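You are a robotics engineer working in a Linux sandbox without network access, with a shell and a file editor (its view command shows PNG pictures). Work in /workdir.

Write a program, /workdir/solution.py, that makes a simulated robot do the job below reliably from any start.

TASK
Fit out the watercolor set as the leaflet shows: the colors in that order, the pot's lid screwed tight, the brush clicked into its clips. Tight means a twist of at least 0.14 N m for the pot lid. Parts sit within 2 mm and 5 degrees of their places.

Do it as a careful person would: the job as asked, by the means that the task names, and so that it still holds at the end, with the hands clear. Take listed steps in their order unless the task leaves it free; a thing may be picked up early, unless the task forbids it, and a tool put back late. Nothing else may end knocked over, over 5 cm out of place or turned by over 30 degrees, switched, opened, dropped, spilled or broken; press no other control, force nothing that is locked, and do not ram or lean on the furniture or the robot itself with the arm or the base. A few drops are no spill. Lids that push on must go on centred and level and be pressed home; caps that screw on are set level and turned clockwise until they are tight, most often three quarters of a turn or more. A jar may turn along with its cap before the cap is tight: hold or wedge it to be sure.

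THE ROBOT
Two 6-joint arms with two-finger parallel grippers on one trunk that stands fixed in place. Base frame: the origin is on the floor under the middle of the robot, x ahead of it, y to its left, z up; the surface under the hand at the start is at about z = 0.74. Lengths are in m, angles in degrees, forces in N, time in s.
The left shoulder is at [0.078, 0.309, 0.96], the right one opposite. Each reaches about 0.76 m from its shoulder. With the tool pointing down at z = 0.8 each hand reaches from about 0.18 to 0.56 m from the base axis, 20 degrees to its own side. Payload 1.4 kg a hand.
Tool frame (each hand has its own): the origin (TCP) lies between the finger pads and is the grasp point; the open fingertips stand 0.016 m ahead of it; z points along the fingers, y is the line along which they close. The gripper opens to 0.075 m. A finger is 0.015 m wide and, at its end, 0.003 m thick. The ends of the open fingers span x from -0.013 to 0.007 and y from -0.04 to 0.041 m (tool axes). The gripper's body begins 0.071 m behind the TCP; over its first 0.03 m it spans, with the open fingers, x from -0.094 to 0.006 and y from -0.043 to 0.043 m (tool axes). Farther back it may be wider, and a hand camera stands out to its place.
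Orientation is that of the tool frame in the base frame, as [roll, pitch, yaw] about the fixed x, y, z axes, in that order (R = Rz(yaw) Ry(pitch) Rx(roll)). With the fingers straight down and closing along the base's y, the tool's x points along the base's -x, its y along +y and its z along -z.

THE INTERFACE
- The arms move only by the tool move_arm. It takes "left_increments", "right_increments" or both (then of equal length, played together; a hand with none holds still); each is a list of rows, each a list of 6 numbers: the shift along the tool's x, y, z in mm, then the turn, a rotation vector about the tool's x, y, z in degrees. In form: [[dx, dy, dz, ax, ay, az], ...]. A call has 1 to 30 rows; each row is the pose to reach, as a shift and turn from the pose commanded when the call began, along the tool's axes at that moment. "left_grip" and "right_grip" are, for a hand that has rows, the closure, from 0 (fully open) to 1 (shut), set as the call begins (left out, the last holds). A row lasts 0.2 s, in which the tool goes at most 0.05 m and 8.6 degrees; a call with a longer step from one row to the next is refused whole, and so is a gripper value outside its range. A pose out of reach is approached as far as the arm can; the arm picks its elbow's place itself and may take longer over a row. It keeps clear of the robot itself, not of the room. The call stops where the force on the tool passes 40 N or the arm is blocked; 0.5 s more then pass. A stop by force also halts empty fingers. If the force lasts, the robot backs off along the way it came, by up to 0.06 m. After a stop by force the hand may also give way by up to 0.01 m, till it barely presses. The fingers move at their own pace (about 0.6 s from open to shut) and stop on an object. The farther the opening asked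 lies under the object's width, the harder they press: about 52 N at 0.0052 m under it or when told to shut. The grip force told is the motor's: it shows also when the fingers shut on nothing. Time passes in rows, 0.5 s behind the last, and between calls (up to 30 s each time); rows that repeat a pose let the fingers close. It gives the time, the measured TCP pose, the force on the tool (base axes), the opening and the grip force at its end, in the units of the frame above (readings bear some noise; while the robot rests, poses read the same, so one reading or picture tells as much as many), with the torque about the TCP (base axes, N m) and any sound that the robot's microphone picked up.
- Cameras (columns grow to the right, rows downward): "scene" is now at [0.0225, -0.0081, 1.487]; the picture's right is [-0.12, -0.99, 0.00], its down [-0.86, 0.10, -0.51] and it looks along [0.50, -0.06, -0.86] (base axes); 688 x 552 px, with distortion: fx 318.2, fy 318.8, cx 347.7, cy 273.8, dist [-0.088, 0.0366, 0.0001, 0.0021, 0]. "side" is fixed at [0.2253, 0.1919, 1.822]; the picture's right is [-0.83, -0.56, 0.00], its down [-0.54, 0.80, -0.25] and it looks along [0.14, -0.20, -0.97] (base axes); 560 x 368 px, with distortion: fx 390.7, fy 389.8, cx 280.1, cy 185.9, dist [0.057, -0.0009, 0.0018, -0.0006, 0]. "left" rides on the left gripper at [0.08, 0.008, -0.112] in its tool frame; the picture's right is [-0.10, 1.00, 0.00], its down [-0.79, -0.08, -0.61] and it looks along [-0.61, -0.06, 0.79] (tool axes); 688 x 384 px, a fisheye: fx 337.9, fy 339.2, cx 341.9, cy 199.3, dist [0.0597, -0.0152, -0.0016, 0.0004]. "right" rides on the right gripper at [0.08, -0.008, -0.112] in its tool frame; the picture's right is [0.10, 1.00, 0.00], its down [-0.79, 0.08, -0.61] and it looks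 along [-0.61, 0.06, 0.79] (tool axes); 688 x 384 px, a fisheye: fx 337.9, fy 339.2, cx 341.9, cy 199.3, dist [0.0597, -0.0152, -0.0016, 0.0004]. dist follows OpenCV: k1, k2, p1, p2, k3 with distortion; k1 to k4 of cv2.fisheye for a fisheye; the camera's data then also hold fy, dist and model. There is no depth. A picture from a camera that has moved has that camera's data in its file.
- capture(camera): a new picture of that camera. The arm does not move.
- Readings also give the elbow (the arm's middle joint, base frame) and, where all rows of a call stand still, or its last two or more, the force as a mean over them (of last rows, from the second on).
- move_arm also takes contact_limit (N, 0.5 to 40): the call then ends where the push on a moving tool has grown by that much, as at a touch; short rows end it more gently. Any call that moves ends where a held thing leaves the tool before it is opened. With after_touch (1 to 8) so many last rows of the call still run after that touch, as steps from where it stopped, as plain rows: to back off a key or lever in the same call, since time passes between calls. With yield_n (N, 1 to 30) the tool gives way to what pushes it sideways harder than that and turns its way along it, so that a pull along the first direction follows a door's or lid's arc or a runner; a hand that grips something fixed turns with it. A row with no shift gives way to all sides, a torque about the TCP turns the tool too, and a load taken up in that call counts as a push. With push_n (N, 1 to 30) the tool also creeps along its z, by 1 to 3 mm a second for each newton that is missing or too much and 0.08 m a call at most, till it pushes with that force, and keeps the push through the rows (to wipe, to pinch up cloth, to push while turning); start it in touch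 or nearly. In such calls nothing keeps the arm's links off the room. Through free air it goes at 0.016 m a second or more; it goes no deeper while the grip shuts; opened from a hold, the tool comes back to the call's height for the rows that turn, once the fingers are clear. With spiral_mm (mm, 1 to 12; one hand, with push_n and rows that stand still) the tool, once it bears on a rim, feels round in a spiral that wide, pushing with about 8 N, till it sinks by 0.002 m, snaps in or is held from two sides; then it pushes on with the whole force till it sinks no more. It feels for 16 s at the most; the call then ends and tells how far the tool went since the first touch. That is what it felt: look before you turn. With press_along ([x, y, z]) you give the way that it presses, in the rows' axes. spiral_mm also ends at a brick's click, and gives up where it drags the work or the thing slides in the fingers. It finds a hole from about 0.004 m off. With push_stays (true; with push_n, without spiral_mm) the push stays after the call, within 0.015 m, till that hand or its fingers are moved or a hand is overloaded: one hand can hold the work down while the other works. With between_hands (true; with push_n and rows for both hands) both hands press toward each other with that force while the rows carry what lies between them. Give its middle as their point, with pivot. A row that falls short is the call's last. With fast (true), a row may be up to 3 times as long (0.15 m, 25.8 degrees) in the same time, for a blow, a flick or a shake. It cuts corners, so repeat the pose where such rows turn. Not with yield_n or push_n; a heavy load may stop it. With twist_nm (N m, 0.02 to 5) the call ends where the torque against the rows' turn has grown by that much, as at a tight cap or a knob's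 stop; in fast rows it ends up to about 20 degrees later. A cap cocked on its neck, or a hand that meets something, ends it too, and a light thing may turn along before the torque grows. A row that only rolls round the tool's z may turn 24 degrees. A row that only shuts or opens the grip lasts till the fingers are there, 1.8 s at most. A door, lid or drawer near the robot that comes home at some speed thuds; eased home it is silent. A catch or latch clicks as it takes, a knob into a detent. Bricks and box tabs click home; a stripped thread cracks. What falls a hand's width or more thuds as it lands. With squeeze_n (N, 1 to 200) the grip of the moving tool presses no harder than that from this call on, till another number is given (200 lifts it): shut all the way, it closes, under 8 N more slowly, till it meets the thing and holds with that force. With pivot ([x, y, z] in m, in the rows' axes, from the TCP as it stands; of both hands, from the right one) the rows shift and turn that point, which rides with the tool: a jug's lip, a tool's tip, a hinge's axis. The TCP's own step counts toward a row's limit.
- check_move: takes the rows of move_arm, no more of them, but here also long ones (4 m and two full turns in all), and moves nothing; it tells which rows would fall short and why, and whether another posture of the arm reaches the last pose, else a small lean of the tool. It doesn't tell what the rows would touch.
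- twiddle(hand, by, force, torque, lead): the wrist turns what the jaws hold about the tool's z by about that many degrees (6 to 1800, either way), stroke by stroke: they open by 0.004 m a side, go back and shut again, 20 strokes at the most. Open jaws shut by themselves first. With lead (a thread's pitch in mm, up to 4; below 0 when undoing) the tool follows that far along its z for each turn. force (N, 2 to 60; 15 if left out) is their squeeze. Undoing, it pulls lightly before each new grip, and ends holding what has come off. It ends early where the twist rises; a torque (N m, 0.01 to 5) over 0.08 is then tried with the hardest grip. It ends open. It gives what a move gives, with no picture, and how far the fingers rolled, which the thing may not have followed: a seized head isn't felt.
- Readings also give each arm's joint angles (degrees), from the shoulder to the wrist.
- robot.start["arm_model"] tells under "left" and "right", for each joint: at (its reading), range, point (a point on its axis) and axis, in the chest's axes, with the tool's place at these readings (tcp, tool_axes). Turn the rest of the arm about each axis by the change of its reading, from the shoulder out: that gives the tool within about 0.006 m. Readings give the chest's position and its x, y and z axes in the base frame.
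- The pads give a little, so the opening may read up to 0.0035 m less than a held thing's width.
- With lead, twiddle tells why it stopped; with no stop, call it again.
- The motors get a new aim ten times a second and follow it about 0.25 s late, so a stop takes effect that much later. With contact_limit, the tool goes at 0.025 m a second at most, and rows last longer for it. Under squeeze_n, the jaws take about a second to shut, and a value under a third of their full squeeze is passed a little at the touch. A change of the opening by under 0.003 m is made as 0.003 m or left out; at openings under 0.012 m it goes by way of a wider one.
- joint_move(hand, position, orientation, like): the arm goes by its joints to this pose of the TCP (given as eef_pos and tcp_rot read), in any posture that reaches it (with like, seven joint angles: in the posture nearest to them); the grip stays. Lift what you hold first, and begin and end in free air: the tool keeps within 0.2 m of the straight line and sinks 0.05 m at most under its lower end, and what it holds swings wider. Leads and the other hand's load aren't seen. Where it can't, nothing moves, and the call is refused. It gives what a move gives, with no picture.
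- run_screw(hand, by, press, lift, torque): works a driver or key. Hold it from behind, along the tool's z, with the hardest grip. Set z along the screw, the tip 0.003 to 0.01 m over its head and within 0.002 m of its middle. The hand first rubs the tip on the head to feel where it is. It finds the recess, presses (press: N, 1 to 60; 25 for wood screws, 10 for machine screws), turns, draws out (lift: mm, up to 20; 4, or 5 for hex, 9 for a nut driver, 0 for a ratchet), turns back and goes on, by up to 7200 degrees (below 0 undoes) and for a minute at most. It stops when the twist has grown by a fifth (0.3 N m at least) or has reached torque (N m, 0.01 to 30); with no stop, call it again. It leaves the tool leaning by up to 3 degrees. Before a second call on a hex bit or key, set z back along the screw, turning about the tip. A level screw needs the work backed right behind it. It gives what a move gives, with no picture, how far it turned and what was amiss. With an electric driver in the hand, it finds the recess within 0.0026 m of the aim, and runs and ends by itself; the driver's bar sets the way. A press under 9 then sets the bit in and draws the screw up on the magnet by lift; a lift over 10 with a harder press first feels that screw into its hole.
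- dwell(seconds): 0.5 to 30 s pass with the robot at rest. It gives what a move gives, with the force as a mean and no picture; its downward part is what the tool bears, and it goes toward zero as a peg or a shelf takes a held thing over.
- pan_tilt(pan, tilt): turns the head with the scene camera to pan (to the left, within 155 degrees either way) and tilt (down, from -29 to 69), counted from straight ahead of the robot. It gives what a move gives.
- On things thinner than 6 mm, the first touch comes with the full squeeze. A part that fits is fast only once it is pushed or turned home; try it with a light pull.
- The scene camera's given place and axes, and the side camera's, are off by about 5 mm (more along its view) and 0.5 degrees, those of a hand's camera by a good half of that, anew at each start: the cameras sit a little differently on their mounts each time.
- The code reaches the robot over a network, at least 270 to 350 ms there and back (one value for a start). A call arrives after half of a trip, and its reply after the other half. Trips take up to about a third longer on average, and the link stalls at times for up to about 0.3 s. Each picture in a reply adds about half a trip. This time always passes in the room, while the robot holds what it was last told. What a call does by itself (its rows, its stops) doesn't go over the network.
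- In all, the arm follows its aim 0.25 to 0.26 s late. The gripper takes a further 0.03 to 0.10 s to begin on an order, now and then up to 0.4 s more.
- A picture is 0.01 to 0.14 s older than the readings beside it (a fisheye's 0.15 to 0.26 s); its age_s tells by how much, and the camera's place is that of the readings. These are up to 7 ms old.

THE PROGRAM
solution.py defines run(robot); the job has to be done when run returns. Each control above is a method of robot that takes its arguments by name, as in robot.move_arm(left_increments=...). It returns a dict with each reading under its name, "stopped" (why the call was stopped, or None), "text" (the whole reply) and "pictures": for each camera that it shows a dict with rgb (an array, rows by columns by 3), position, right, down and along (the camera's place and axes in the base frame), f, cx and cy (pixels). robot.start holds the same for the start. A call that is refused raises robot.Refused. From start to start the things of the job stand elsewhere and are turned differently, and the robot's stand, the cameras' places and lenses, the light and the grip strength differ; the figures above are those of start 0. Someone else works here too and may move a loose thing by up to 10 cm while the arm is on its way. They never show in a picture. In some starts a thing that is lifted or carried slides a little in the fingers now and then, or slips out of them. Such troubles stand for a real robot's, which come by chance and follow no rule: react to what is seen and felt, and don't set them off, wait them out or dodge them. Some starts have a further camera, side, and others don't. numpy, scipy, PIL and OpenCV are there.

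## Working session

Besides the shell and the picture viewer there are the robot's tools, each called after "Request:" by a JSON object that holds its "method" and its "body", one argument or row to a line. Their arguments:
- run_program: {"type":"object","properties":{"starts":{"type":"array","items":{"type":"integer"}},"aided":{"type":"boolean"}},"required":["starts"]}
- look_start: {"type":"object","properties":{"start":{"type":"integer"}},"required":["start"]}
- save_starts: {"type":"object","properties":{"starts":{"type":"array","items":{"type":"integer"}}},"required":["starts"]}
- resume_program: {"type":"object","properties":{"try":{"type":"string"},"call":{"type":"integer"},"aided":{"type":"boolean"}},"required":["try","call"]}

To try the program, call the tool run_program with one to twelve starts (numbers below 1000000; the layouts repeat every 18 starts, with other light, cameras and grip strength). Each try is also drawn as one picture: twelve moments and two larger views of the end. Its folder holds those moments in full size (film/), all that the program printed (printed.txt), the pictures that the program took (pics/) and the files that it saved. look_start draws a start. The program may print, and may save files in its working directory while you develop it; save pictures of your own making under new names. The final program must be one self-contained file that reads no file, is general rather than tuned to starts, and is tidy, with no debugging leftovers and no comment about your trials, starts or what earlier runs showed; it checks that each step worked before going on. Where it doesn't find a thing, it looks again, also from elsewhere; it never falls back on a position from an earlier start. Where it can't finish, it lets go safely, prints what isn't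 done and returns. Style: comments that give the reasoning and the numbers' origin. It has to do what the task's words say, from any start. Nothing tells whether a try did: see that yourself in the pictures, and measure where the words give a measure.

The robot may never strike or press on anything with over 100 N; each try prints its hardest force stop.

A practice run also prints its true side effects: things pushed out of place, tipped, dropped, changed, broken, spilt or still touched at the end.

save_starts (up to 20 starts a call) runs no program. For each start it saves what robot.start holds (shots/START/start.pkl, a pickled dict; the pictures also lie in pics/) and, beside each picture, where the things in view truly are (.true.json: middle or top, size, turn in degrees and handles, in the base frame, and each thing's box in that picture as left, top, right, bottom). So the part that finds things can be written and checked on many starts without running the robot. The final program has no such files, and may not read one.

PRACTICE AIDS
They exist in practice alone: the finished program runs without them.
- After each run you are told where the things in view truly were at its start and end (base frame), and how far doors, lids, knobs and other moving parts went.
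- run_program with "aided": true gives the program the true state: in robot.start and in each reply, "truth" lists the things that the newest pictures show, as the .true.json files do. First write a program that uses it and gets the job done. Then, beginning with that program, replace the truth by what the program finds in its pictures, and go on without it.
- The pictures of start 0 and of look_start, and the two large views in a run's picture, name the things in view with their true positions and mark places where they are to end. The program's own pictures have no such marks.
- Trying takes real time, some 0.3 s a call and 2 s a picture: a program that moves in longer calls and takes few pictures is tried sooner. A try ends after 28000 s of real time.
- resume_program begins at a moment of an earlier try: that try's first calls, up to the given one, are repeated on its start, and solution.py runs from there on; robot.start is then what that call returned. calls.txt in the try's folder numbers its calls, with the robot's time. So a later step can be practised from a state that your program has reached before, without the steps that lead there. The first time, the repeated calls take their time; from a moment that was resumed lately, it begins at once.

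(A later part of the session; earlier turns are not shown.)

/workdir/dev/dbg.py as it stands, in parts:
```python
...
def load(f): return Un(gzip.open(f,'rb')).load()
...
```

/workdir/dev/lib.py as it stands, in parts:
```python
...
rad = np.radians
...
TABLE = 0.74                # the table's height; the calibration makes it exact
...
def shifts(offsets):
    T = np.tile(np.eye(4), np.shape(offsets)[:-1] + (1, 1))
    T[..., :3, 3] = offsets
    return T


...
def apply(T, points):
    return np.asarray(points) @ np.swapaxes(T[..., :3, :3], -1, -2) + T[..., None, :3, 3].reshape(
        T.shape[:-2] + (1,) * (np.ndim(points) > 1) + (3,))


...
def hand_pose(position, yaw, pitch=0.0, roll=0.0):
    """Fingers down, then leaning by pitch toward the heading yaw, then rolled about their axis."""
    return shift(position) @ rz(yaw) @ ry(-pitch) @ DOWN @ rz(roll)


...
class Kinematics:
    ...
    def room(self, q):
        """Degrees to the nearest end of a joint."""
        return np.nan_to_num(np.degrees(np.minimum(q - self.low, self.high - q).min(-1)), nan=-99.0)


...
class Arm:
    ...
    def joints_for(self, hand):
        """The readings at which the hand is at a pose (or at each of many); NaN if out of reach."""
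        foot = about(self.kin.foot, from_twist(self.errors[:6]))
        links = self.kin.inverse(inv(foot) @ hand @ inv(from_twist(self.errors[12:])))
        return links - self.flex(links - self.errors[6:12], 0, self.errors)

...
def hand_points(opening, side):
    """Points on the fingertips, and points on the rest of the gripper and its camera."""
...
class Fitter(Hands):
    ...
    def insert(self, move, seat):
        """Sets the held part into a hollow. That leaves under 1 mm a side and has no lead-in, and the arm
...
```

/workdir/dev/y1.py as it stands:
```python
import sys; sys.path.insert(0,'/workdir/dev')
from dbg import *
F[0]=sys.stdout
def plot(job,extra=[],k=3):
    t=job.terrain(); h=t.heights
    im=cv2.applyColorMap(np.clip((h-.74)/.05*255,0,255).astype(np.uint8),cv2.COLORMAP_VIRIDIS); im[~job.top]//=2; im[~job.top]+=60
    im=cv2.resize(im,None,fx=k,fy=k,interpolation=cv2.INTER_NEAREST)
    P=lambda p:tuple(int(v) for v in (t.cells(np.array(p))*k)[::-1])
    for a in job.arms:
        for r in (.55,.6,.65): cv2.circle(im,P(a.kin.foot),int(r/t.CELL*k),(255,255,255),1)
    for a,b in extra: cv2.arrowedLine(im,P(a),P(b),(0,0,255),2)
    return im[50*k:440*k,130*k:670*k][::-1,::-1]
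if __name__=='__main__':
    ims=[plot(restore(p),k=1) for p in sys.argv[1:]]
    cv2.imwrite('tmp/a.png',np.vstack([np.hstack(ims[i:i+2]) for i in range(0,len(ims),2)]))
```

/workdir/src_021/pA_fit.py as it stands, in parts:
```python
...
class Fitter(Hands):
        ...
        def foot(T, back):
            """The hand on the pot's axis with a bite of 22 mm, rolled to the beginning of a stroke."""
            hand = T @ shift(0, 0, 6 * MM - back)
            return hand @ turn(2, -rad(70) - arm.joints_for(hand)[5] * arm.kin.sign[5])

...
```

```bash
cd /workdir && cat src/p6_arm.py; sed -n 1,84p src/p3_models.py
```

```text
# ----------------------------------------------------------------------------
# An arm: where it truly is, and how to get it somewhere in spite of soft joints
# ----------------------------------------------------------------------------

class Arm:
    """Poses given to an arm are true poses of the hand (the frame of its fingers) in the base frame.
    q is what the joints read, aim what they were last told."""

    # Measured on the joints, in degrees: how far they trail their aim through friction, how far the
    # link trails the motor through play, and how far it bends for each N m of its own weight.
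    FRICTION = rad([0.2, 0.85, 0.5, 0.55, 0.55, 0.42])
    PLAY = rad([0.15, 0.03, 0, 0, 0.06, 0.04])
    BENDING = rad([0, 0, 0, 0.5, 0.7, 0])
    # The joints' stiffness in N m a radian: the force readings over how far the joints trail.
    STIFFNESS = np.array([80, 80, 80, 20, 10, 10])
    # How far off the arm's foot, its joints' zeros and the fingers' seat may be.
    DOUBT = np.r_[sigmas((15, 10, 4), (0.3, 0.4, 1.0)), rad([0.5, 0.4, 0.5, 2.5, 2.5, 2.5]), sigmas((0.6, 0.5, 1.2), 0.15)]
    # Under its own weight the whole arm leans back and the shoulder gives.
    USUAL = np.r_[0, 0, -2 * MM, rad([0, -0.7, 0]), rad([0, 0.7, 0, 0, 0, 0]), -1.4 * MM, 0, -1.8 * MM, 0, 0, 0]

    def __init__(self, robot, name):
        self.robot, self.name, self.side = robot, name, SIDE[name]
        self.kin = Kinematics(robot.start["arm_model"][name], np.array(robot.start["chest position"]))
        # The camera's pose in the hand's frame, as the robot's data give it until the fingers are seen.
        u, _, v = np.linalg.svd([[-0.0977 * self.side, -0.787, -0.6092],
                                 [0.9952, -0.0772 * self.side, -0.0599 * self.side], [0, -0.6121, 0.7907]])
        self.lens = pose(u @ v, (0.08, 0.008 * self.side, -0.1123))
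        self.errors = self.USUAL
        self.way = np.zeros(6)      # the direction in which each joint last moved
        self.q = None
        self.snapped = False        # whether a snap has been heard
        self.note(robot.start)
        self.aim = self.q
        self.lag = np.array([self.FRICTION, self.FRICTION])     # as last seen, turning back and forth
        self.run = np.zeros(6)      # how far each joint has been driven since it last turned round
        self.green = np.zeros(3)    # the table's tones in its camera
        self.picture = None
        self.astray = False         # after a stop the robot picks an aim of its own

    # -- where the hand is

    def note(self, reply):
        R = Rotation.from_euler("xyz", reply[self.name + "_tcp_rot"], degrees=True).as_matrix()
        q = self.kin.inverse(pose(R, reply[self.name + "_eef_pos"]))
        if np.isnan(q).any():
            q = rad(np.delete(reply[self.name + "_joint angles"], 2))
        if self.q is not None:
            self.way = np.clip(self.way + (q - self.q) / rad(0.15), -1, 1)
        self.q, self.opening, self.clock = q, reply[self.name + "_opening"], reply["clock"]
        self.snapped |= any(sound in str(reply.get("heard")) for sound in ("snap", "click"))

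    def flex(self, q, way, errors):
        """What the links' true angles have over the readings."""
        frames = self.kin.frames(q)
        weight = apply(frames[-1], (-0.044, 0, -0.1))        # the gripper's kilogram
        torque = np.zeros(np.shape(q))
        for joint, axis in ((3, 1), (4, 2)):
            lever = weight - frames[joint][..., :3, 3] + 0.4 * (frames[4] - frames[joint])[..., :3, 3]
            torque[..., joint] = (np.cross(lever, -9.81 * UP) * frames[joint][..., :3, axis]).sum(-1)
        return errors[6:12] - self.PLAY * way + self.BENDING * torque * self.kin.sign

    def hand_at(self, q, way=0, errors=None):
        errors = self.errors if errors is None else errors
        foot = about(self.kin.foot, from_twist(errors[:6]))
        return foot @ self.kin.forward(q + self.flex(q, way, errors)) @ from_twist(errors[12:])

    @property
    def hand(self):
        return self.hand_at(self.q, self.way)

    def joints_for(self, hand):
        """The readings at which the hand is at a pose (or at each of many); NaN if out of reach."""
        foot = about(self.kin.foot, from_twist(self.errors[:6]))
        links = self.kin.inverse(inv(foot) @ hand @ inv(from_twist(self.errors[12:])))
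        return links - self.flex(links - self.errors[6:12], 0, self.errors)

    def calibrate(self, sightings):
        """Fits the errors to (readings, ways, camera's pose, its covariance) from several postures.
        Returns what is left of each, in standard deviations."""
        q, way, seen, spread = (np.array(column) for column in zip(*sightings))
        whiten = np.linalg.cholesky(inv(2 * spread + np.diag(sigmas(0.45, 0.1) ** 2)))

        def left_over(x):
            twists = [to_twist(T) for T in inv(seen) @ self.hand_at(q, way, self.USUAL + x * self.DOUBT) @ self.lens]
            return np.einsum("nij,ni->nj", whiten, twists)

        x = least_squares(lambda x: np.r_[left_over(x).ravel(), x], np.zeros(18), loss="soft_l1", f_scale=2).x
        self.errors = self.USUAL + x * self.DOUBT
        return np.sqrt((left_over(x) ** 2).mean(1))

    def look(self):
        """A picture from the hand's camera. It is up to 0.26 s old, so the arm must have come to rest."""
        self.picture = Picture(self.robot.capture(camera=self.name)["pictures"][self.name])
        self.picture.T, self.picture.green = self.hand @ self.lens, self.green
        self.picture.border[292:, 150:540] = 1
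        return self.view(self.opening)

    def view(self, opening):
        """The last picture, with the fingers reckoned at an opening."""
        picture = copy(self.picture)
        picture.robot = [(inv(self.lens) @ shift(0, side * opening / 2, 0), solid)
                         for side, solids in FINGER_SOLIDS.items() for solid in solids]
        return picture

    # -- moving

    def paced(self, aims):
        """The aims, with more between them wherever a step is too long for a row. Near the stretched elbow
        the hand trails the readings by up to 45 mm, and for a second, unless shoulder and elbow turn slowly."""
        rows = [self.aim]
        for aim in aims:
            step = to_twist(inv(self.kin.forward(rows[-1])) @ self.kin.forward(aim))
            limit = np.interp(min(aim[2], rows[-1][2]), rad([30, 45, 60]), rad([1.6, 4, 8]))
            count = max(np.linalg.norm(step[:3]) / 0.045, np.linalg.norm(step[3:]) / rad(8),
                        np.abs(aim - rows[-1])[1:3].max() / limit)
            rows += list(np.linspace(rows[-1], aim, int(count) + 2)[1:])
        stretched = np.min(rows, 0)[2] < rad(48) and np.ptp(rows, axis=0).max() > rad(2)
        return np.array(rows[1:] + rows[-1:] * (3 if stretched else 0))

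    def send(self, aims, opening=None, **options):
        """Plays joint aims as rows. Rows count from the last aim, so that is tracked here."""
        aims = self.paced(aims)
        for part in np.array_split(aims, (len(aims) - 1) // 20 + 1):
            steps = inv(self.kin.forward(self.aim)) @ self.kin.forward(part)
            options[self.name + "_increments"] = [(to_twist(T) / sigmas(1, 1)).tolist() for T in steps]
            if opening is not None:
                options[self.name + "_grip"] = float(np.clip(1 - opening / 0.075, 0, 1))
            try:
                reply = self.robot.move_arm(**options)
            except self.robot.Refused as refusal:
                raise Trouble(str(refusal)) from None
            self.aim = part[-1]
            self.note(reply)
            self.reply = reply
            if reply["stopped"] or any("out of reach" in key for key in reply):
                note(self.name, "stopped:", reply["stopped"], [key for key in reply if "out of reach" in key])
                self.aim, self.astray = self.q, True
                raise Trouble("the arm was stopped")
        return reply

    def rows(self, aims, pace=1.0):
        """Fills a path of joint aims out to rows of at most pace times 35 mm and 7 degrees, of the
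        tool or of any joint, which start and end gently."""
        corners = np.vstack([self.aim, aims])
        places = np.linspace(0, len(corners) - 1, 12 * len(corners))
        fine = np.stack([np.interp(places, np.arange(len(corners)), column) for column in corners.T], 1)
        T = self.kin.forward(fine)
        steps = np.array([to_twist(step) for step in inv(T[:-1]) @ T[1:]])
        turns = np.maximum(np.linalg.norm(steps[:, 3:], axis=1), np.abs(np.diff(fine, axis=0)).max(1))
        effort = np.maximum(np.linalg.norm(steps[:, :3], axis=1) / 0.035, turns / rad(7))
        effort = np.r_[0, np.cumsum(np.maximum(effort, 1e-6))] / pace
        count = int(np.ceil(effort[-1] + 1.5))
        speed = np.minimum(1, 0.35 * np.minimum(np.arange(1, count + 1), np.arange(count, 0, -1)))
        speed = speed if speed.sum() >= effort[-1] else np.r_[speed[:count // 2], 1, speed[count // 2:]]
        marks = np.cumsum(speed) / speed.sum() * effort[-1]
        return np.stack([np.interp(marks, effort, column) for column in fine.T], 1)

    def leads(self, path):
        """Aims that bring the joints along a path: each runs ahead by its friction."""
        aims, last, lead = [], self.q, self.aim - self.q
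        self.run = np.zeros(6)
        for q in path:
            gap = np.where(np.abs(q - last) > rad(0.07), q - last, 0)
            self.run = np.where(gap * self.run < 0, 0, self.run) + gap
            lead = np.where(gap > 0, self.lag[1], np.where(gap < 0, -self.lag[0], lead))
            last = last + gap
            aims.append(last + lead)
        return np.array(aims)

    def learn(self, trust):
        """Notes, after a move through free air, how far the joints that had a run-up trail their aim."""
        for row, way in enumerate((-1, 1)):
            trail = np.clip(way * (self.aim - self.q), -self.FRICTION, 2.5 * self.FRICTION)
            self.lag[row] += trust * (way * self.run > rad(0.5)) * (trail - self.lag[row])

    def swing(self, path, **options):
        """Along a path of joint angles, through free air."""
        rows = self.rows(self.leads(path))
        self.send(np.vstack([rows, rows[-1]]), **options)
        self.learn(0.35)

    def press(self, poses, force):
        """Through the poses, bearing down with a force: the aim lies beyond by what the joints give."""
        path = self.joints_for(np.array(poses))
        aims = [q + self.kin.jacobian(q).T @ np.r_[-force * UP, 0, 0, 0] / self.STIFFNESS for q in path]
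        return self.send(self.rows(aims, 0.5))

    def follow(self, path):
        """Row by row along a path of the links' angles, which trail the motors' by the play."""
        ways = [self.way]
        for gap in np.diff(np.vstack([self.q - self.PLAY * self.way, path]), axis=0):
            ways.append(np.where(np.abs(gap) > rad(0.03), np.sign(gap), ways[-1]))
        aims = self.leads(path + self.PLAY * ways[1:])
        self.send(np.vstack([aims, aims[-1]]))

    def glide(self, *poses, step=6 * MM):
        """In straight lines through the poses, by about a step to a row."""
        line = [self.hand]
        for target in poses:
            twist = to_twist(inv(line[-1]) @ target)
            count = int(np.hypot(np.linalg.norm(twist[:3]), 0.05 * np.linalg.norm(twist[3:])) / step) + 1
            line += list(line[-1] @ from_twist(np.arange(1, count + 1)[:, None] / count * twist))
        path = self.joints_for(np.array(line[1:]))
        if self.kin.room(path).min() < min(-5, self.kin.room(self.q) - 1):
            raise Trouble("that is out of the %s arm's reach" % self.name)
        self.follow(path)

    def lift(self, height, way=UP):
        """Draws the hand off, which must always be possible: at the end of a joint it leans as it goes."""
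        goal, ends = shift(way * height) @ self.hand, (self.kin.low, self.kin.high)
        q = least_squares(lambda q: to_twist(inv(goal) @ self.hand_at(q)) / sigmas(1, 1), np.clip(self.q, *ends), bounds=ends).x
        self.follow(np.linspace(self.q, q, int(height / (4 * MM)) + 2)[1:])

    def settle(self, target, way, sideways, lengthways):
        """Comes to a pose from the direction `way`. The joints stick and then jump by half a degree, so a
        miss can't be made up from rest: the hand backs off and comes again, knowing how they trail."""
        for _ in range(4):
            self.glide(shift(way * 0.014) @ target, target, step=5 * MM)
            self.learn(0.9)
            miss = (self.hand - target)[:3, 3]
            note("settle", miss / MM)
            if np.linalg.norm(miss - way * (miss @ way)) < sideways and abs(miss @ way) < lengthways:
                break

    def grip(self, opening, **options):
        """Moves the fingers. Their jolt would set off a joint that still strains toward its aim, so
        first the aim is taken back to the middle of the band in which friction holds the joints."""
        self.send([self.q + (self.lag[1] - self.lag[0]) / 2])
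        self.send([self.aim], opening, **options)

    def restart(self, q):
        """Goes to a posture by the robot's own joint move, which makes the aim known for certain."""
        T = self.kin.forward(q)
        angles = Rotation.from_matrix(T[:3, :3]).as_euler("xyz", degrees=True)
        try:
            self.note(self.robot.joint_move(hand=self.name, position=T[:3, 3].tolist(), orientation=angles.tolist()))
            self.aim = q
        except self.robot.Refused:
            pass                    # nothing has moved, and the aim is as it was
        self.astray = False
# ----------------------------------------------------------------------------
# The things of the job and the gripper, as measured in the hand cameras' pictures (mm)
# ----------------------------------------------------------------------------

POCKETS = ((-37.8, 43.9), (-37.8, -16.1))
POT_RECESS, DISH_RECESS = (66.0, 43.9), (66.0, -20.0)
CELLS = (-37.4, -12.5, 12.5, 37.4)
CLIPS = ((-28.0, -64.0), (36.0, -64.0))
BRUSH_PLACE = (10.0, -64.0, 29.0)   # the middle of its handle; the leaflet shows the bristles toward -x
BLOCK_TOP, BLOCK_FLOOR, RACK_FLOOR = 16.5, 12.3, 8.3
LID_SET, LID_DOWN, PITCH = 40.5, 35.5, 3.0      # the lid's edge over the pot's foot, and the thread's pitch


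def block_shape():
    clips = [box((x - 4, x + 4), (y - 8.3, y + 8.3), (BLOCK_TOP, 29.5)) for x, y in CLIPS]
    shape = Shape(box((-105, 105), (-80, 80), (0, BLOCK_TOP)), *clips)
    shape.screens = clips
    shape.sweep([(-9, 1.5), (0, 1.5), (0, BLOCK_TOP), (-9, BLOCK_TOP)], "^^", (105, 80), step=4)
    hollow = np.array([(9, BLOCK_TOP), (0, BLOCK_TOP), (0, BLOCK_FLOOR), (-9, BLOCK_FLOOR)])
    for centre in POCKETS:
        shape.sweep(hollow, "^v", (53.7, 19.75), centre, step=4)
    shape.sweep(hollow + (19.8, 0), "^v", None, POT_RECESS, step=4)
    return shape.sweep(hollow + (21.9, 0), "^v", None, DISH_RECESS, step=4)


def rack_shape():
    shape = Shape(box((-53, 53), (-19, 19), (0, 13)))
    shape.sweep([(-5, 0.4), (0, 0.4), (0, 12.9), (-3, 12.9)], "^^", (52.6, 18.8), step=3)
    for x in CELLS:
        shape.sweep([(4, 12.9), (0, 12.9), (0, RACK_FLOOR), (-8, RACK_FLOOR)], "^v", (10.65, 15.9), (x, 0), step=3)
    return shape


# The edges are bevelled, so they show about 0.5 mm inside the solids.
BLOCK, RACK = block_shape(), rack_shape()
CAKE = Shape(box((-9.5, 9.5), (-15, 15), (0, 14))).sweep(
    [(-5, 0.5), (0, 0.5), (0, 8), (-0.66, 13.3), (-8, 13.3)], "^v^", (9.45, 14.85), step=2)
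CAKE_CORE = box((-6, 6), (-15, 15), (0, 14))        # what is in the way of fingers that go between cakes
POT = Shape(drum((19, 0), (19, 46))).sweep(
    [(0, 0), (17.6, 0), (19.05, 2), (19.05, 35), (17.5, 36), (17.5, 45.8), (14.25, 45.8), (14.25, 4)], "^~..^^")
LID = Shape(drum((21.5, 0), (21.5, 13))).sweep([(10, 0.5), (21.5, 0.5), (21.2, 12.4), (0, 12.4)], "^^")
# The jar is the pot with its lid screwed down.
JAR = Shape(drum((19, 0), (19, LID_DOWN)), drum((21.5, LID_DOWN), (21.5, LID_DOWN + 13)))
JAR.sweep([(0, 0), (17.6, 0), (19.05, 2), (19.05, LID_DOWN - 3)], "~~")
JAR.sweep(np.array([(10, 0.5), (21.5, 0.5), (21.2, 12.4), (0, 12.4)]) + (0, LID_DOWN), "^^")
JAR.screens = [drum((17, 2), (17, LID_DOWN)), drum((19.5, LID_DOWN + 2), (19.5, LID_DOWN + 11))]
DISH = Shape(drum((21, 0), (24, 19))).sweep(
    [(10, 0.7), (20.5, 0.7), (22.6, 13.7), (24, 18.1), (22.25, 18.1), (18.1, 3.1), (0, 3.1)], "^.^^v")
# The brush's z runs along it, from the middle of the handle toward the bristles.
BRUSH = Shape(drum((5, -50), (5, 50), (3.5, 80), (1, 89))).sweep(
    [(0, -50.3), (3, -50.3), (5, -47), (5, 50), (3.4, 69), (3.6, 74), (0.5, 89), (0, 89)], "~~vv..", step=1.8)
BRUSH.sweep([(0, -50), (3.8, -50), (4.5, -47)], "^", step=0.7)      # its end tells where it is lengthwise
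# It comes on two rests, which hold it this high over the table.
RESTS, RESTS_TOP = [box((-1, 1), (-9, 9), (z - 5, z + 5)) for z in (-28, 36)], 16

# A finger's sections in the hand's frame: z, x of its back, thickness. Its front is at x = 7.
FINGER = np.array([(15.85, -4.2, 2.75), (0, -18.1, 5.6), (-10.84, -24.6, 7.5), (-25, -34, 13.4), (-62, -80, 26)])


def finger_solids(side):
    def section(z, back, thickness):
        return [(x, side * y, z) for x in (7, back) for y in (0, thickness)]

    return [Solid(np.array(section(*a) + section(*b)) * MM) for a, b in zip(FINGER[[0, 2]], FINGER[[2, 4]])]


FINGER_SOLIDS = {side: finger_solids(side) for side in (-1, 1)}


def finger_shape(opening):
    """The outlines of both fingers near their tips, as the hand's camera sees them."""
    shape = Shape()
    for side in (-1, 1):
        z, back, thickness = FINGER[:4].T
        lines = [np.c_[0 * z + 7, side * (opening / MM / 2 + thickness), z]]
        if opening > 0.05:
            lines.append(np.c_[back, 0 * z + side * opening / MM / 2, z])
        for line in lines:
            for a, b in zip(line, line[1:]):
                points = a + np.linspace(0.12, 0.88, 8)[:, None] * (b - a)
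                shape.edge(points * MM, unit(b - a), [UP, UP], [-UP, -UP], 1)
        tip = np.tile((7, side * (opening / MM / 2 + 0.7), z[0]), (3, 1))
        shape.edge(tip * MM, (0, 1, 0), [UP, UP], [-UP, -UP], 1)
    return shape
```

```bash
cd /workdir && cat dev/y3.py; cat dev/dbg.py | head -120; cat > dev/z1.py <<'E'
import sys; sys.path.insert(0,'/workdir/dev')
from dbg import *
job=load('/workdir/runs/028_start55/ck_0120.pkl')
job=job if isinstance(job,Job) else [j for j in job if isinstance(j,Job)][0]
arm=job.arms[1]
tips,body=hand_points(.045,arm.side)
for el in (32,26,20):
  arm.kin.low[2]=rad(el)
  out=[]
  for lean in (45,49,52,56,60,65,70):
    for roll in (0,):
      rs=np.arange(.55,.8,.002)
      H=hand_pose((0,0,0),0,lean,roll)
      z=TABLE+.003-apply(H,tips)[:,2].min()
      P=shifts(np.c_[arm.kin.foot[0]+rs,0*rs+arm.kin.foot[1],0*rs+z])@H
      ok=arm.kin.room(arm.joints_for(P))>2
      tip=apply(P,(0,0,.010))[:,0]-arm.kin.foot[0]
      out.append('%d: %.0f (body %.0f)'%(lean,tip[ok].max()*1e3 if ok.any() else 0,(apply(P[0],body)[:,2].min()-TABLE)*1e3))
  print(el,out)
E
python dev/z1.py
```

```text
import sys; sys.path.insert(0,'/workdir/dev')
from y1 import *
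import glob
ims=[]
for run in sys.argv[1:]:
    job=restore(sorted(glob.glob('runs/%s/ck_*'%run))[0]); arrows=[]
    for part in job.parts:
        for k in range(5):
            if part.T is None: print(run,part.name,'unknown'); break
            terrain=job.terrain(part); e=efforts(job.arms,part,part.grasps,part.T[None],terrain,False)
            if np.isfinite(e.min()):
                if k or e.min()>3.5: print(run,part.name,'effort %.1f'%e.min(),part.centre*1e3)
                break
            t=time.time(); ways=[(pulling(a,job.arms,part,terrain,job.top),a) for a in job.arms]; ways=[(*w,a) for w,a in ways if w is not None]
            if not ways: print(run,part.name,'STUCK',part.centre*1e3); break
            left,hand,pull,arm=min(ways,key=lambda w:w[0]); print(run,part.name,'drag',arm.name,pull*1e3,'%.3f'%left,np.degrees(arm.joints_for(hand)),'%.1fs'%(time.time()-t))
            arrows.append((part.centre,part.centre+pull)); part.T=shift(pull-PULL_SLACK*unit(pull))@part.T
    ims.append(plot(job,arrows,1))
cv2.imwrite('tmp/a.png',np.vstack([np.hstack(ims[i:i+2]) for i in range(0,len(ims),2)]))
"""development harness: logging, overlays, checkpoints"""
import lib, pickle, cv2, numpy as np, time, os, gzip, traceback
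from lib import *
from kin0 import Log
np.set_printoptions(precision=1,suppress=True,linewidth=220)
F=[None]; R=[None]; T0=time.time()
def note(*w):
    if F[0] is None: F[0]=open('notes.txt','a')
    print('[%d]'%(R[0].n if R[0] else 0),*w,file=F[0],flush=True)
NAMES={id(getattr(lib,n)):n for n in('BLOCK','RACK','CAKE','POT','LID','DISH','BRUSH','JAR')}
for n in ('BLOCK','RACK','CAKE','POT','LID','DISH','BRUSH','JAR'):
    lib.__dict__.update({'_S%s%d'%(n,k):s for k,s in enumerate(getattr(lib,n).solids)}); NAMES.update({id(s):'_S%s%d'%(n,k) for k,s in enumerate(getattr(lib,n).solids)})
for k,v in FINGER_SOLIDS.items():
    for i,s in enumerate(v): lib.__dict__['_F%d%d'%(k,i)]=s; NAMES[id(s)]='_F%d%d'%(k,i)
def _get(p): 
    d={k:v for k,v in p.__dict__.items() if k not in('smooth','grain','open_view')}; return d
def _set(p,d): p.__dict__.update(d); p.smooth=cv2.GaussianBlur(p.rgb.astype(np.float32),(0,0),.6)
Picture.__getstate__=_get; Picture.__setstate__=_set
Picture.__copy__=lambda p:(lambda q:(q.__dict__.update(p.__dict__),q)[1])(Picture.__new__(Picture))
Terrain.__getstate__=lambda t:dict(heights=t.heights,grown={})
class P(pickle.Pickler):
    def persistent_id(s,o):
        if isinstance(o,(Log,Replay)): return 'robot'
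        return NAMES.get(id(o))
class Un(pickle.Unpickler):
    def persistent_load(s,k): return R[0] if k=='robot' else getattr(lib,k)
def dump(o,f):
    with gzip.open(f,'wb',1) as h: P(h).dump(o)
def load(f): return Un(gzip.open(f,'rb')).load()
def draw(p,items,k=2):
    im=cv2.resize(p.rgb,None,fx=k,fy=k,interpolation=cv2.INTER_CUBIC); im=np.clip(255*(im/255.)**.75,0,255).astype(np.uint8)
    for it,col in zip(items,((255,0,255),(0,255,255),(255,255,0),(255,0,0))):
        pts=find_edges(it[0],it[1],p,2,it[2] if len(it)>2 else ())[0]
        for u in p.project(apply(it[1],pts)) if len(pts) else []:
            cv2.circle(im,tuple(np.round(((u+.5)*k-.5)*16).astype(int).tolist()),12,col,-1,cv2.LINE_AA,4)
    return im
def show(tag,p,*items):
    os.makedirs('raw',exist_ok=True); dump((p,items,R[0].last.get('truth')),'raw/%04d_%s.pkl'%(R[0].n,tag))
def wrap(robot):
    R[0]=Log(robot); return R[0]
def mark(job,name):
    dump((R[0].n,job),'ck_%04d.pkl'%R[0].n); note('MARK',name,'real %.0f'%(time.time()-T0),'clock',R[0].__dict__.get('clock'))
def restore(path):
    n,job=load(path)
    if R[0]: R[0].n=n
    new=Job.__new__(Job); fresh={p.name:p for p in [make_rack(),make_pot(),make_lid(),make_jar(),make_dish(),make_brush()]+[make_cake(*c) for c in {**WARM,**COOL}.items()]}
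    for old in set(job.parts+[job.pot,job.lid,job.jar]):
        for k,v in fresh[old.name].__dict__.items():
            if k not in('T','seat','last_seen') and not k.startswith('state_') or k not in old.__dict__: setattr(old,k,v)
    job.helper=job.__dict__.get('helper')
    for a in job.arms: a.kin.low=np.maximum(a.kin.low,rad([-95,-60,32,-88,12,-118])); a.kin.high=np.minimum(a.kin.high,rad([95,118,168,88,168,118]))
    return job
KEY={'rack':'pan rack','cake':'watercolor cake','pot':'water pot','lid':'pot lid','dish':'mixing dish','brush':'travel brush'}
def truth(job,part,seat):
    """nearest true thing of that kind, in the true block frame"""
    tr=R[0].last.get('truth')
    if not tr: return
    b=[t for t in tr if 'block' in t['name']]
    if not b: return
    b=b[0]; B=shift(*b['centre'][:2],.74)@rz(b['yaw']); want=apply(seat,part.middle if part.shape is not JAR else (0,0,.023))
    if part.shape is BRUSH: want=np.array([-.010,-.064,.028])
    c=[(apply(inv(B),np.array(t['centre']))-want,t) for t in tr if KEY[part.name.split()[-1]]==t['name']]
    if c:
        d,t=min(c,key=lambda e:np.linalg.norm(e[0])); note('TRUE',part.name,d*1e3,'tilt',t['tilt'],'yaw',round((t['yaw']-b['yaw']+90)%180-90,1),t['foot_top_z'])
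lib.note=note; lib.show=show; lib.truth=truth; lib.mark=mark
def tr(*names):
    for t in R[0].last.get('truth') or []:
        if any(n in t['name'] for n in names) and 'board' not in t['name']: note('   T',t['name'],t['centre'],'yaw',t['yaw'],'tilt',t['tilt'],t['foot_top_z'],{k:v for k,v in t.items() if k not in('name','centre','yaw','tilt','foot_top_z','box','size')} or '')
def extra(reply):
    return [l for l in reply['text'].split('\n') if not l.startswith(('left_','right_','clock','chest','head','right joints','left joints'))]
def guarded(f):
    try: f()
    except Exception: note('CRASH',traceback.format_exc())
    note('END real %.0f'%(time.time()-T0))
class Done(BaseException): pass
class Replay:
    """plays a run's log back, for offline debugging"""
    class Refused(Exception): pass
    def __init__(s,run):
        import kin0
        from PIL import Image
        s.d='/workdir/runs/'+run; s.L=kin0.readlog(s.d); s.start=s.L[0][2]; s.files={n:c['file'] for n,_,c,_,_ in kin0.shots(s.d)}; s.i=0; s.n=0; s.last={}
        s.first=s.L[1][2]['n']-1
    def __getattr__(s,name):
        def f(**kw):
            from PIL import Image
            s.i+=1
            if s.i>=len(s.L): raise Done()
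            nm,_,r=s.L[s.i]; s.n=r['n']
            if nm!=name: print('replay parts at',s.n,nm,name); raise Done()
            if name=='capture': r['pictures'][kw['camera']]['rgb']=np.array(Image.open(s.files[r['n']]))
            s.last=r
            return r
        return f
def replay(run):
    import sys
    F[0]=sys.stdout; R[0]=Replay(run); lib.show=lambda *a:None; lib.mark=lambda *a:None
    return R[0]
def resume(run,n):
    """the job at the last checkpoint before call n, with the log set to play on from there"""
    import glob
    rp=replay(run); f=[f for f in sorted(glob.glob(rp.d+'/ck_*')) if int(f[-8:-4])<=n][-1]
    job=restore(f); rp.i=rp.n-rp.first; return job
def keep(tag,*things): dump((things,R[0].last.get('truth'),R[0].start.get('truth')),'keep_%04d_%s.pkl'%(R[0].n,tag))
lib.keep=keep
class Capped(BaseException): pass
CAP=[1e9,1e9]; TROUBLES=[0]
_note=note
def note(*w):
    _note(*w)
    if w and w[0]=='TROUBLE': TROUBLES[0]+=1
    if time.time()-T0>CAP[0] or TROUBLES[0]>CAP[1]: CAP[:]=1e9,1e9; raise Capped()
lib.note=note
def guarded(f,seconds=1e9,troubles=1e9):
    CAP[:]=seconds,troubles
    try: f()
    except Capped: note('CAPPED')
    except Exception: note('CRASH',traceback.format_exc())
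    note('END real %.0f'%(time.time()-T0))
32 ['45: 665 (body 28)', '49: 678 (body 18)', '52: 688 (body 10)', '56: 700 (body -2)', '60: 711 (body -14)', '65: 723 (body -29)', '70: 731 (body -44)']
26 ['45: 669 (body 28)', '49: 682 (body 18)', '52: 692 (body 10)', '56: 704 (body -2)', '60: 715 (body -14)', '65: 727 (body -29)', '70: 735 (body -44)']
20 ['45: 671 (body 28)', '49: 686 (body 18)', '52: 694 (body 10)', '56: 706 (body -2)', '60: 717 (body -14)', '65: 729 (body -29)', '70: 737 (body -44)']
```

```bash
cd /workdir && cat src/p4b_parts.py
```

```text
# ----------------------------------------------------------------------------
# The loose parts
# ----------------------------------------------------------------------------

# Tones over those of the table's green, as the hand cameras show them. Gloss makes a cake paler and
# shade makes it deeper, so each cake has the two ends of its range.
WARM = {"yellow": (0.34, 0.6, 0.38, 0.4, 2.3, -0.4), "orange": (0.83, 0.55, 0.0, 0.95, 1.85, -0.8),
        "red": (0.9, -0.16, 0.1, 1.9, -0.13, -0.8), "pink": (0.75, -0.42, 0.34, 1.0, -0.57, 0.13)}
COOL = {"purple": (0.5, -0.73, -0.05, 0.83, -1.22, -0.42), "blue": (0.01, -0.6, 0.03, -0.53, -1.0, -0.46),
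        "green": (-0.2, 0.16, 0.0, -1.05, 0.8, -1.1), "brown": (0.48, 0.02, -0.2, 0.7, 0.4, -0.75)}
GREY, BLACK, PALE_BLUE = (0.19, -0.14, 0.0), (0.2, -0.18, -0.75), (0.01, -0.22, 0.0)
TEAL, BOARD, BEECH = (-0.5, -0.11, -0.5), (0.44, 0.13, -0.05), (0.35, 0.17, 0.28)


def tone_match(found, tone, shade=0.7):
    """1 where the tones found are the tone asked for, or in its range, falling to 0. Strong colours
    vary more, and so do those in shadow, which darkens by about `shade`."""
    pale, deep = np.asarray(tone)[..., :3], np.asarray(tone)[..., -3:]
    share = ((found - pale) * (deep - pale))[..., :2].sum(-1) / (((deep - pale)[..., :2] ** 2).sum(-1) + 1e-9)
    red, yellow, light = np.moveaxis(found - pale - np.clip(share, 0, 1)[..., None] * (deep - pale), -1, 0)
    spread = 0.075 ** 2 + ((pale[..., :2] - GREY[:2]) ** 2).sum(-1) / 16 + (0.08 * np.minimum(light, 0)) ** 2
    return np.exp(-0.5 * ((red ** 2 + yellow ** 2) / spread + (light / np.where(light < 0, shade, 0.45)) ** 2))


def coat(tone, r, z, half=None):
    """Spots of a tone round a wall at the height z, or over a face there if r is negative (mm)."""
    points, out = Shape.ring(r if half else abs(r), half, 7)
    normals = out if r >= 0 else 0 * out + UP * (1 if z > 0 else -1)
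    return np.hstack([(points + UP * z) * MM, normals, np.resize(tone, (len(points), 6))])


def leaning(*tilts):
    return np.array([rz(way) @ rx(tilt) @ rz(-way) for tilt in tilts for way in range(0, 360, 45)])


def spun(poses, step, turn_deg=360):
    """The poses, turned about the vertical in steps."""
    return (rz(np.arange(0, turn_deg, step))[:, None] @ poses).reshape(-1, 4, 4)


FLAT, NO_POSES = np.eye(4)[None], np.zeros((0, 4, 4))


class Part:
    """A loose thing. T is its pose, or None while it isn't known. paint lists spots with their normals
    and tones, its own colour first. lying lists the ways it may lie, each as poses and their odds."""

    def __init__(self, name, shape, paint, lying, grasps, spin_deg, squeeze=30):
        self.name, self.shape, self.paint, self.lying = name, shape, np.vstack(paint), lying
        self.grasps, self.symmetries, self.squeeze = grasps, rz(np.arange(0, 360, spin_deg)), squeeze
        self.resting = np.concatenate([poses for poses, _ in lying if np.abs(poses[0, 2, :3]).max() > 0.999])
        self.corners = np.vstack([solid.corners for solid in shape.solids])
        self.middle = (self.corners.min(0) + self.corners.max(0)) / 2
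        self.radius = np.linalg.norm(self.corners - self.middle, axis=1).max()
        self.round = spin_deg < 180
        self.rivals = []            # parts that differ from it in colour alone
        self.flips = about(self.middle, rx([180])) if shape is POT else NO_POSES    # turns that keep its outline
        self.T = None
        self.last_seen = None       # where it was when it was last seen or held
        self.missed_at = []         # where it was looked for in vain
        self.setbacks = 0           # how often handling it has gone wrong
        self.seat = None            # its pose in the block's frame, once it is in its place

    @property
    def centre(self):
        return apply(self.T, self.middle)

    def colouring(self, poses, picture):
        """For each of many poses, how well the picture has the part's colours where they belong."""
        seen = inv(picture.T) @ poses
        points, normals, tone = self.paint[:, :3], self.paint[:, 3:6], self.paint[:, 6:]
        facing = np.clip((unit(inv(seen)[:, None, :3, 3] - points) * normals).sum(-1), 0, 1)
        pixels = picture.pixels(apply(seen, points))
        facing = facing * picture.shows(pixels) * sample(picture.open_view, pixels)
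        # What lies right under the hand is in its shadow, up to seven times darker.
        shade = np.interp(np.linalg.norm(seen[:, None, :3, 3], axis=-1), (0.18, 0.25), (2.0, 0.7))
        match, own = tone_match(picture.tones_at(pixels), tone, shade), (tone == tone[0]).all(1)
        return np.sqrt(np.prod([(weight * match).sum(-1) / (weight.sum(-1) + 0.3) for weight in (facing, facing * own)], 0))

    def fit(self, T, pictures, prior=None, **options):
        """A Fit, with its merit by edges and colours: about 0.6 and more if the part is there."""
        fit = Fit(self.shape, T, pictures, prior or loosely(T, 10, 20), **options)
        fit.merit = np.sqrt(fit.support * np.mean([self.colouring(fit.T[None], picture) for picture in pictures]))
        return fit

    def mistaken(self, T, pictures):
        """Whether the colours at a pose are rather those of another part."""
        colours = [sum(part.colouring(T[None], picture)[0] for picture in pictures) for part in [self, *self.rivals]]
        return colours[0] < max(colours)

    def score(self, poses, pictures):
        return sum(self.colouring(poses, picture) + 2 * likeness(self.shape, poses, picture, 1.5, 3) for picture in pictures)

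    def refine(self, poses, pictures, **options):
        """The best fit near any of the poses. Those that score best are shaken up, less each round,
        and the best of all is fitted."""
        size = np.r_[np.maximum(np.ptp(self.corners, axis=0) / 6, 3 * MM), rad([4, 4, 4])]
        chance = np.random.default_rng(0)
        for scale in (1, 0.7, 0.45, 0.25):
            tries = np.resize(poses, (max(400, 3 * len(poses)), 4, 4))
            shakes = from_twist(chance.normal(size=(len(tries), 6)) * size * scale)
            poses = np.concatenate([poses, tries @ about(self.middle, shakes)])
            poses = poses[np.argsort(-self.score(poses, pictures[:3]))[:25]]
        return self.fit(poses[0], pictures, radii=(5, 4, 3, 2, 2), **options)

    def search(self, spot, pictures, ground, **options):
        """The best fit of the part in any way that it may lie near a spot."""
        levels = np.unique(ground.under(spot + grid(*[(-self.radius, 0, self.radius)] * 2, [0]), 0).round(3))
        levels = levels[levels < TABLE + 0.04] if levels[0] < TABLE + 0.04 else np.array([TABLE])
        levels = np.r_[levels, TABLE + RESTS_TOP * MM] if self.shape is BRUSH else levels
        best = None
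        for poses, odds in self.lying:
            if best is not None and best.merit > 0.8 * odds:
                break
            poses = poses @ shift(-self.middle)
            poses = shifts(spot * (1, 1, 0) - apply(poses, self.corners)[..., 2].min(1)[:, None] * UP) @ poses
            fit = self.refine((shifts(levels[:, None] * UP)[:, None] @ poses).reshape(-1, 4, 4), pictures, **options)
            fit.merit *= odds
            best = fit if best is None or fit.merit > best.merit else best
        return best

    def fit_within(self, T, frame, doubt, pictures, **options):
        """A fit near T, which is in doubt by so much along and about the axes of a frame."""
        carried = adjoint(inv(frame) @ T)
        return self.fit(T, pictures, (T, carried.T @ np.diag(doubt ** -2.0) @ carried), radii=(4, 3, 2, 2), **options)

    def held_to(self, T, pictures, **options):
        """The best fit within the play that a hollow leaves round T."""
        steps = np.linspace(-1.5, 1.5, 5) * MM
        poses = (shifts(grid(steps, steps, [0]))[:, None] @ about(T[:3, 3], rz([-2, 0, 2])) @ T).reshape(-1, 4, 4)
        T = poses[self.score(poses, pictures).argmax()]
        return self.fit_within(T, shift(T[:3, 3]), sigmas((0.8, 0.8, 0.4), (0.3, 0.3, 1.5)), pictures, **options)

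    def levelled(self, fit, pictures, ground, **options):
        """The fit, or one with the part flat if that is about as good: a small part's tilt shows poorly,
        and on even ground it can hardly have any."""
        flat = self.flat(fit.T)
        poses = shifts(grid(*[np.arange(-3, 3.1, 1.5) * MM] * 3)) @ flat
        T = poses[self.score(poses, pictures[:3]).argmax()]
        level = self.fit_within(T, shift(apply(T, self.middle)), sigmas(5, (0.1, 0.1, 5)), pictures, **options)
        even = np.ptp(ground.under(apply(flat, footprint(self)), 3 * MM)) < MM
        return level if level.support > fit.support - (0.15 if even else 0.05) else fit

    def between_pads(self, hand, held, picture):
        """The fit of the part that a hand held at `held`. The pads keep it square, but it may slide and
        swing between them. One picture tells that poorly, so it counts only where it fits far better."""
        best = self.fit_within(hand @ held, hand, sigmas((1, 0.4, 1), 0.5), [picture], wobble=STEADY)
        x, z = grid(*[np.arange(-6, 6.1, 1.0) * MM] * 2).T
        for most, enough, margin in ((0, 0.72, 0.07), (12, 0.55, 0.15), (32, 0.38, 0.22)):
            swings = np.arange(-most, most + 1, 4)
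            if best.support < enough:
                poses = (hand @ shifts(np.c_[x, 0 * x, z])[:, None] @ about((0, 0, 0.012), ry(swings)) @ held).reshape(-1, 4, 4)
                odds = self.score(poses, [picture]) - np.repeat(x * x + z * z, len(swings)) / (20 * MM) ** 2
                fit = self.fit_within(poses[odds.argmax()], hand, sigmas((1, 0.4, 1), (0.5, 2 if most else 0.5, 0.5)),
                                      [picture], wobble=STEADY)
                best = fit if fit.support > best.support + margin and fit.merit > 0.9 * best.merit else best
        # Worst told is the depth: blur alone makes a part look 5 mm nearer or farther.
        before, after = apply(hand @ held, self.middle), apply(best.T, self.middle)
        sight = unit(after - picture.T[:3, 3])
        best.T = shift(0.85 * sight * ((before - after) @ sight)) @ best.T
        return best

    def spun_like(self, T, other):
        """Of the poses that look like T, the one that is spun most like the other."""
        R = inv(T) @ other
        spin = np.degrees(np.arctan2(R[1, 0] - R[0, 1], R[0, 0] + R[1, 1]))
        return T @ rz(spin if self.round else 180 * round(spin / 180))

    def flat(self, T):
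        """The pose tipped onto the nearest face. A round part on its side is spun till its y is level."""
        if self.round and abs(T[2, 2]) < 0.7:
            T = T @ rz(np.degrees(np.arctan2(T[2, 1], T[2, 0])))
        k = np.abs(T[2, :3]).argmax()
        upright = T[:3, k] * np.sign(T[2, k])
        tip = unit(np.cross(upright, UP)) * rad(angle_between(upright, UP))
        return about(apply(T, self.middle), from_twist(np.r_[0, 0, 0, tip])) @ T

    def squared(self, T):
        """A fitted pose without its noise: a tilt that moves no corner by more than 1.5 mm is taken out."""
        flat = self.flat(T)
        T = self.spun_like(T, flat)
        return flat if np.abs(apply(flat, self.corners) - apply(T, self.corners))[:, 2].max() < 1.5 * MM else T

    def lies(self, T, ground):
        """Notes where the part is. A fit may be a few millimetres low, but the part isn't in the table."""
        T = self.squared(T)
        corners = apply(T, self.corners)
        floor = min(ground.under(corners, 0).min(), TABLE + BLOCK_FLOOR * MM)
        self.T, self.seat = raised(T, max(floor - corners[:, 2].min(), 0)), None
        self.last_seen = self.centre


POT_LYING = [(FLAT, 1), (spun(rx(90), 10), 1), (leaning(15), 1), (rx([180]), 0.8)]


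def make_rack():
    return Part("rack", RACK, [coat(GREY, r, 12, (52, 18)) for r in (-2, -12)],
                [(spun(FLAT, 10, 180), 1), (spun(leaning(13), 10, 180), 1)], RACK_GRASPS, 180)


def make_cake(colour, tone):
    half = (9.2, 14.6)
    paint = [coat(tone, -3, 13.3, half), coat(tone, -7, 13.3, half), coat(tone, 0, 10.8, half),
             coat(GREY, 0, 4, half), coat(GREY, -4, 0, half)]
    lying = [(spun(FLAT, 12, 180), 1), (spun(leaning(17), 15, 180), 1), (spun(leaning(33), 15, 180), 1),
             (spun(ry(90), 12), 1), (spun(rx(90), 12), 0.9), (spun(rx(180), 12, 180), 0.85)]
    return Part(colour + " cake", CAKE, paint, lying, CAKE_GRASPS, 180)


def make_pot():
    paint = [coat(PALE_BLUE, r, z) for r, z in ((19, 6), (19, 18), (19, 30), (-15, 45), (-8, 45), (-12, 0))]
    return Part("pot", POT, paint, POT_LYING, POT_GRASPS, 10)


def make_lid():
    paint = [coat(BLACK, r, z) for r, z in ((21.5, 6), (-18, 12), (-8, 12), (-18, 0))]
    return Part("lid", LID, paint, [(FLAT, 1), (leaning(15), 1)], LID_GRASPS, 10, 45)


def make_jar():
    paint = [coat(BLACK, r, LID_DOWN + z) for r, z in ((21.5, 6), (-18, 12), (-8, 12))]
    paint += [coat(PALE_BLUE, r, z) for r, z in ((19, 8), (19, 18), (-12, 0))]
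    return Part("closed pot", JAR, paint, POT_LYING, JAR_GRASPS, 10, 200)


def make_dish():
    paint = [coat(GREY, r, z) for r, z in ((22, 9), (-20, 16), (-8, 10))]
    return Part("dish", DISH, paint, [(FLAT, 1), (leaning(15), 1)], DISH_GRASPS, 10)


def make_brush():
    paint = [coat(TEAL, 4, z) for z in range(-45, 46, 10)] + [coat(GREY, 3, z) for z in (55, 63)]
    return Part("brush", BRUSH, paint, [(spun(rx(90), 5), 1)], BRUSH_GRASPS, 10, 200)


def table_green(pictures):
    """The table's tones in one camera's pictures: the greenest large share of what they show."""
    spots = grid(np.arange(0.25, 0.65, 0.01), np.arange(-0.4, 0.4, 0.01), [TABLE])
    found = np.vstack([tones(sample(p.smooth, p.project(spots[p.worth(spots) > 0.3]))) for p in pictures])
    return np.median(found[found[:, 0] < np.percentile(found[:, 0], 30)], 0)


def plan_view(pictures, level):
    """The tones of the terrain's cells, from the pictures that show each best; NaN where none does."""
    spots = grid(Terrain.XS, Terrain.YS, [level])
    total, weights = np.zeros((len(spots), 3)), np.zeros(len(spots))
    for picture in pictures:
        near = np.flatnonzero(np.linalg.norm(spots - picture.T[:3, 3], axis=1) < 0.5)
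        weight = picture.worth(spots[near]) ** 4
        total[near] += weight[:, None] * picture.tones_at(picture.project(spots[near]))
        weights[near] += weight
    return (total / np.where(weights > 0.15 ** 4, weights, np.nan)[:, None]).reshape(len(Terrain.XS), -1, 3)


def peaks(image, width, count):
    """The spots on the table where an image over the terrain's cells, blurred by width, is strongest."""
    image = cv2.GaussianBlur(np.nan_to_num(image).astype(np.float32), (0, 0), width / Terrain.CELL)
    i, j = np.nonzero((image == cv2.dilate(image, np.ones((13, 13), np.uint8))) & (image > 0.03))
    best = np.argsort(-image[i, j])[:count]
    return np.c_[Terrain.XS[i[best]], Terrain.YS[j[best]], 0 * best + TABLE]


def opened(mask, size):
    """The mask without whatever is narrower than size."""
    cells = int(size / Terrain.CELL) | 1
    return cv2.morphologyEx(mask.astype(np.uint8), cv2.MORPH_OPEN, cv2.getStructuringElement(cv2.MORPH_ELLIPSE, (cells, cells)))


def table_top(plan):
    """The cells of the table's top, which is convex."""
    green = opened(tone_match(plan * (1, 1, 0.3), np.zeros(3)) > 0.7, 24 * MM)
    _, patches, stats, _ = cv2.connectedComponentsWithStats(green)
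    large = np.isin(patches, 1 + np.flatnonzero(stats[1:, cv2.CC_STAT_AREA] * Terrain.CELL ** 2 > 0.005))
    return cv2.fillConvexPoly(np.zeros_like(green), cv2.convexHull(cv2.findNonZero(large.astype(np.uint8))), 1) > 0


def boards_in(plan, free):
    """The brown boards, 8 mm thick, that lie on the free cells."""
    brown = opened(free & (tone_match(plan * (1, 1, 0.3), BOARD) > 0.5), 26 * MM)
    count, patches, stats, _ = cv2.connectedComponentsWithStats(brown)
    boards = []
    for k in 1 + np.flatnonzero(stats[1:, cv2.CC_STAT_AREA] * Terrain.CELL ** 2 > 0.012):
        (j, i), size, angle = cv2.minAreaRect(cv2.findNonZero((patches == k).astype(np.uint8)))
        T = shift(Terrain.XS[0] + i * Terrain.CELL, Terrain.YS[0] + j * Terrain.CELL, TABLE) @ rz(-angle)
        y, x = (np.array(size) + 1.5) * Terrain.CELL / MM / 2
        boards.append((T, [box((-x, x), (-y, y), (0, 8))]))
    return boards


def locate(parts, pictures, ground, free):
    """Looks on the free cells for those of the parts whose place isn't known: first where their colours
    show, then at anything unexplained, and last on top of the other parts."""
    if not pictures:
        return
    plan = np.where(free[..., None], plan_view(pictures, TABLE + 0.017), np.nan)
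    odd = 1 - np.max([tone_match(plan * (1, 1, 0.6), tone) for tone in (np.zeros(3), BOARD, BEECH)], 0)
    for by_colour, on_others in ((True, False), (False, False), (True, True)):
        for part in parts:
            if part.T is not None:
                continue
            known = [other for other in parts if other.T is not None]
            taken = Terrain()
            for other in [] if on_others else known:
                taken.add(other.T, other.shape.solids)
            signs = odd * (taken.grown_by(8 * MM) < TABLE + MM) * (tone_match(plan, part.paint[0, 6:]) if by_colour else 1)
            best, odds = None, 0
            for spot in peaks(signs, min(part.radius / 3, 10 * MM), 5):
                worth = np.array([picture.worth(spot[None] + 0.015 * UP)[0] for picture in pictures])
                views = [pictures[i] for i in np.argsort(-worth)[:5] if worth[i] >= 0.25 * worth.max()]
                fit = part.search(spot, views, ground, wobble=sigmas(1.5, 0.3))
                fit = part.levelled(fit, views, ground, wobble=sigmas(1.5, 0.3))
                centre = apply(fit.T, part.middle)
                if fit.merit < 0.45 or part.mistaken(fit.T, views) or apply(fit.T, part.corners)[:, 2].min() < TABLE - 0.01:
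                    continue
                if any(other.shape.solids[0].distance(apply(inv(other.T), centre)) < 0 for other in known):
                    continue
                # A spot where a closer look has failed to show the part is tried last.
                trust = fit.merit * 0.75 ** sum(np.linalg.norm(centre - place) < 0.02 for place in part.missed_at)
                best, odds = (fit, trust) if trust > odds else (best, odds)
                if odds > 0.66:
                    break
            note("locate", part.name, best and best.merit, best and best.T[:3, 3] / MM)
            if best is not None:
                part.lies(best.T, ground)
```

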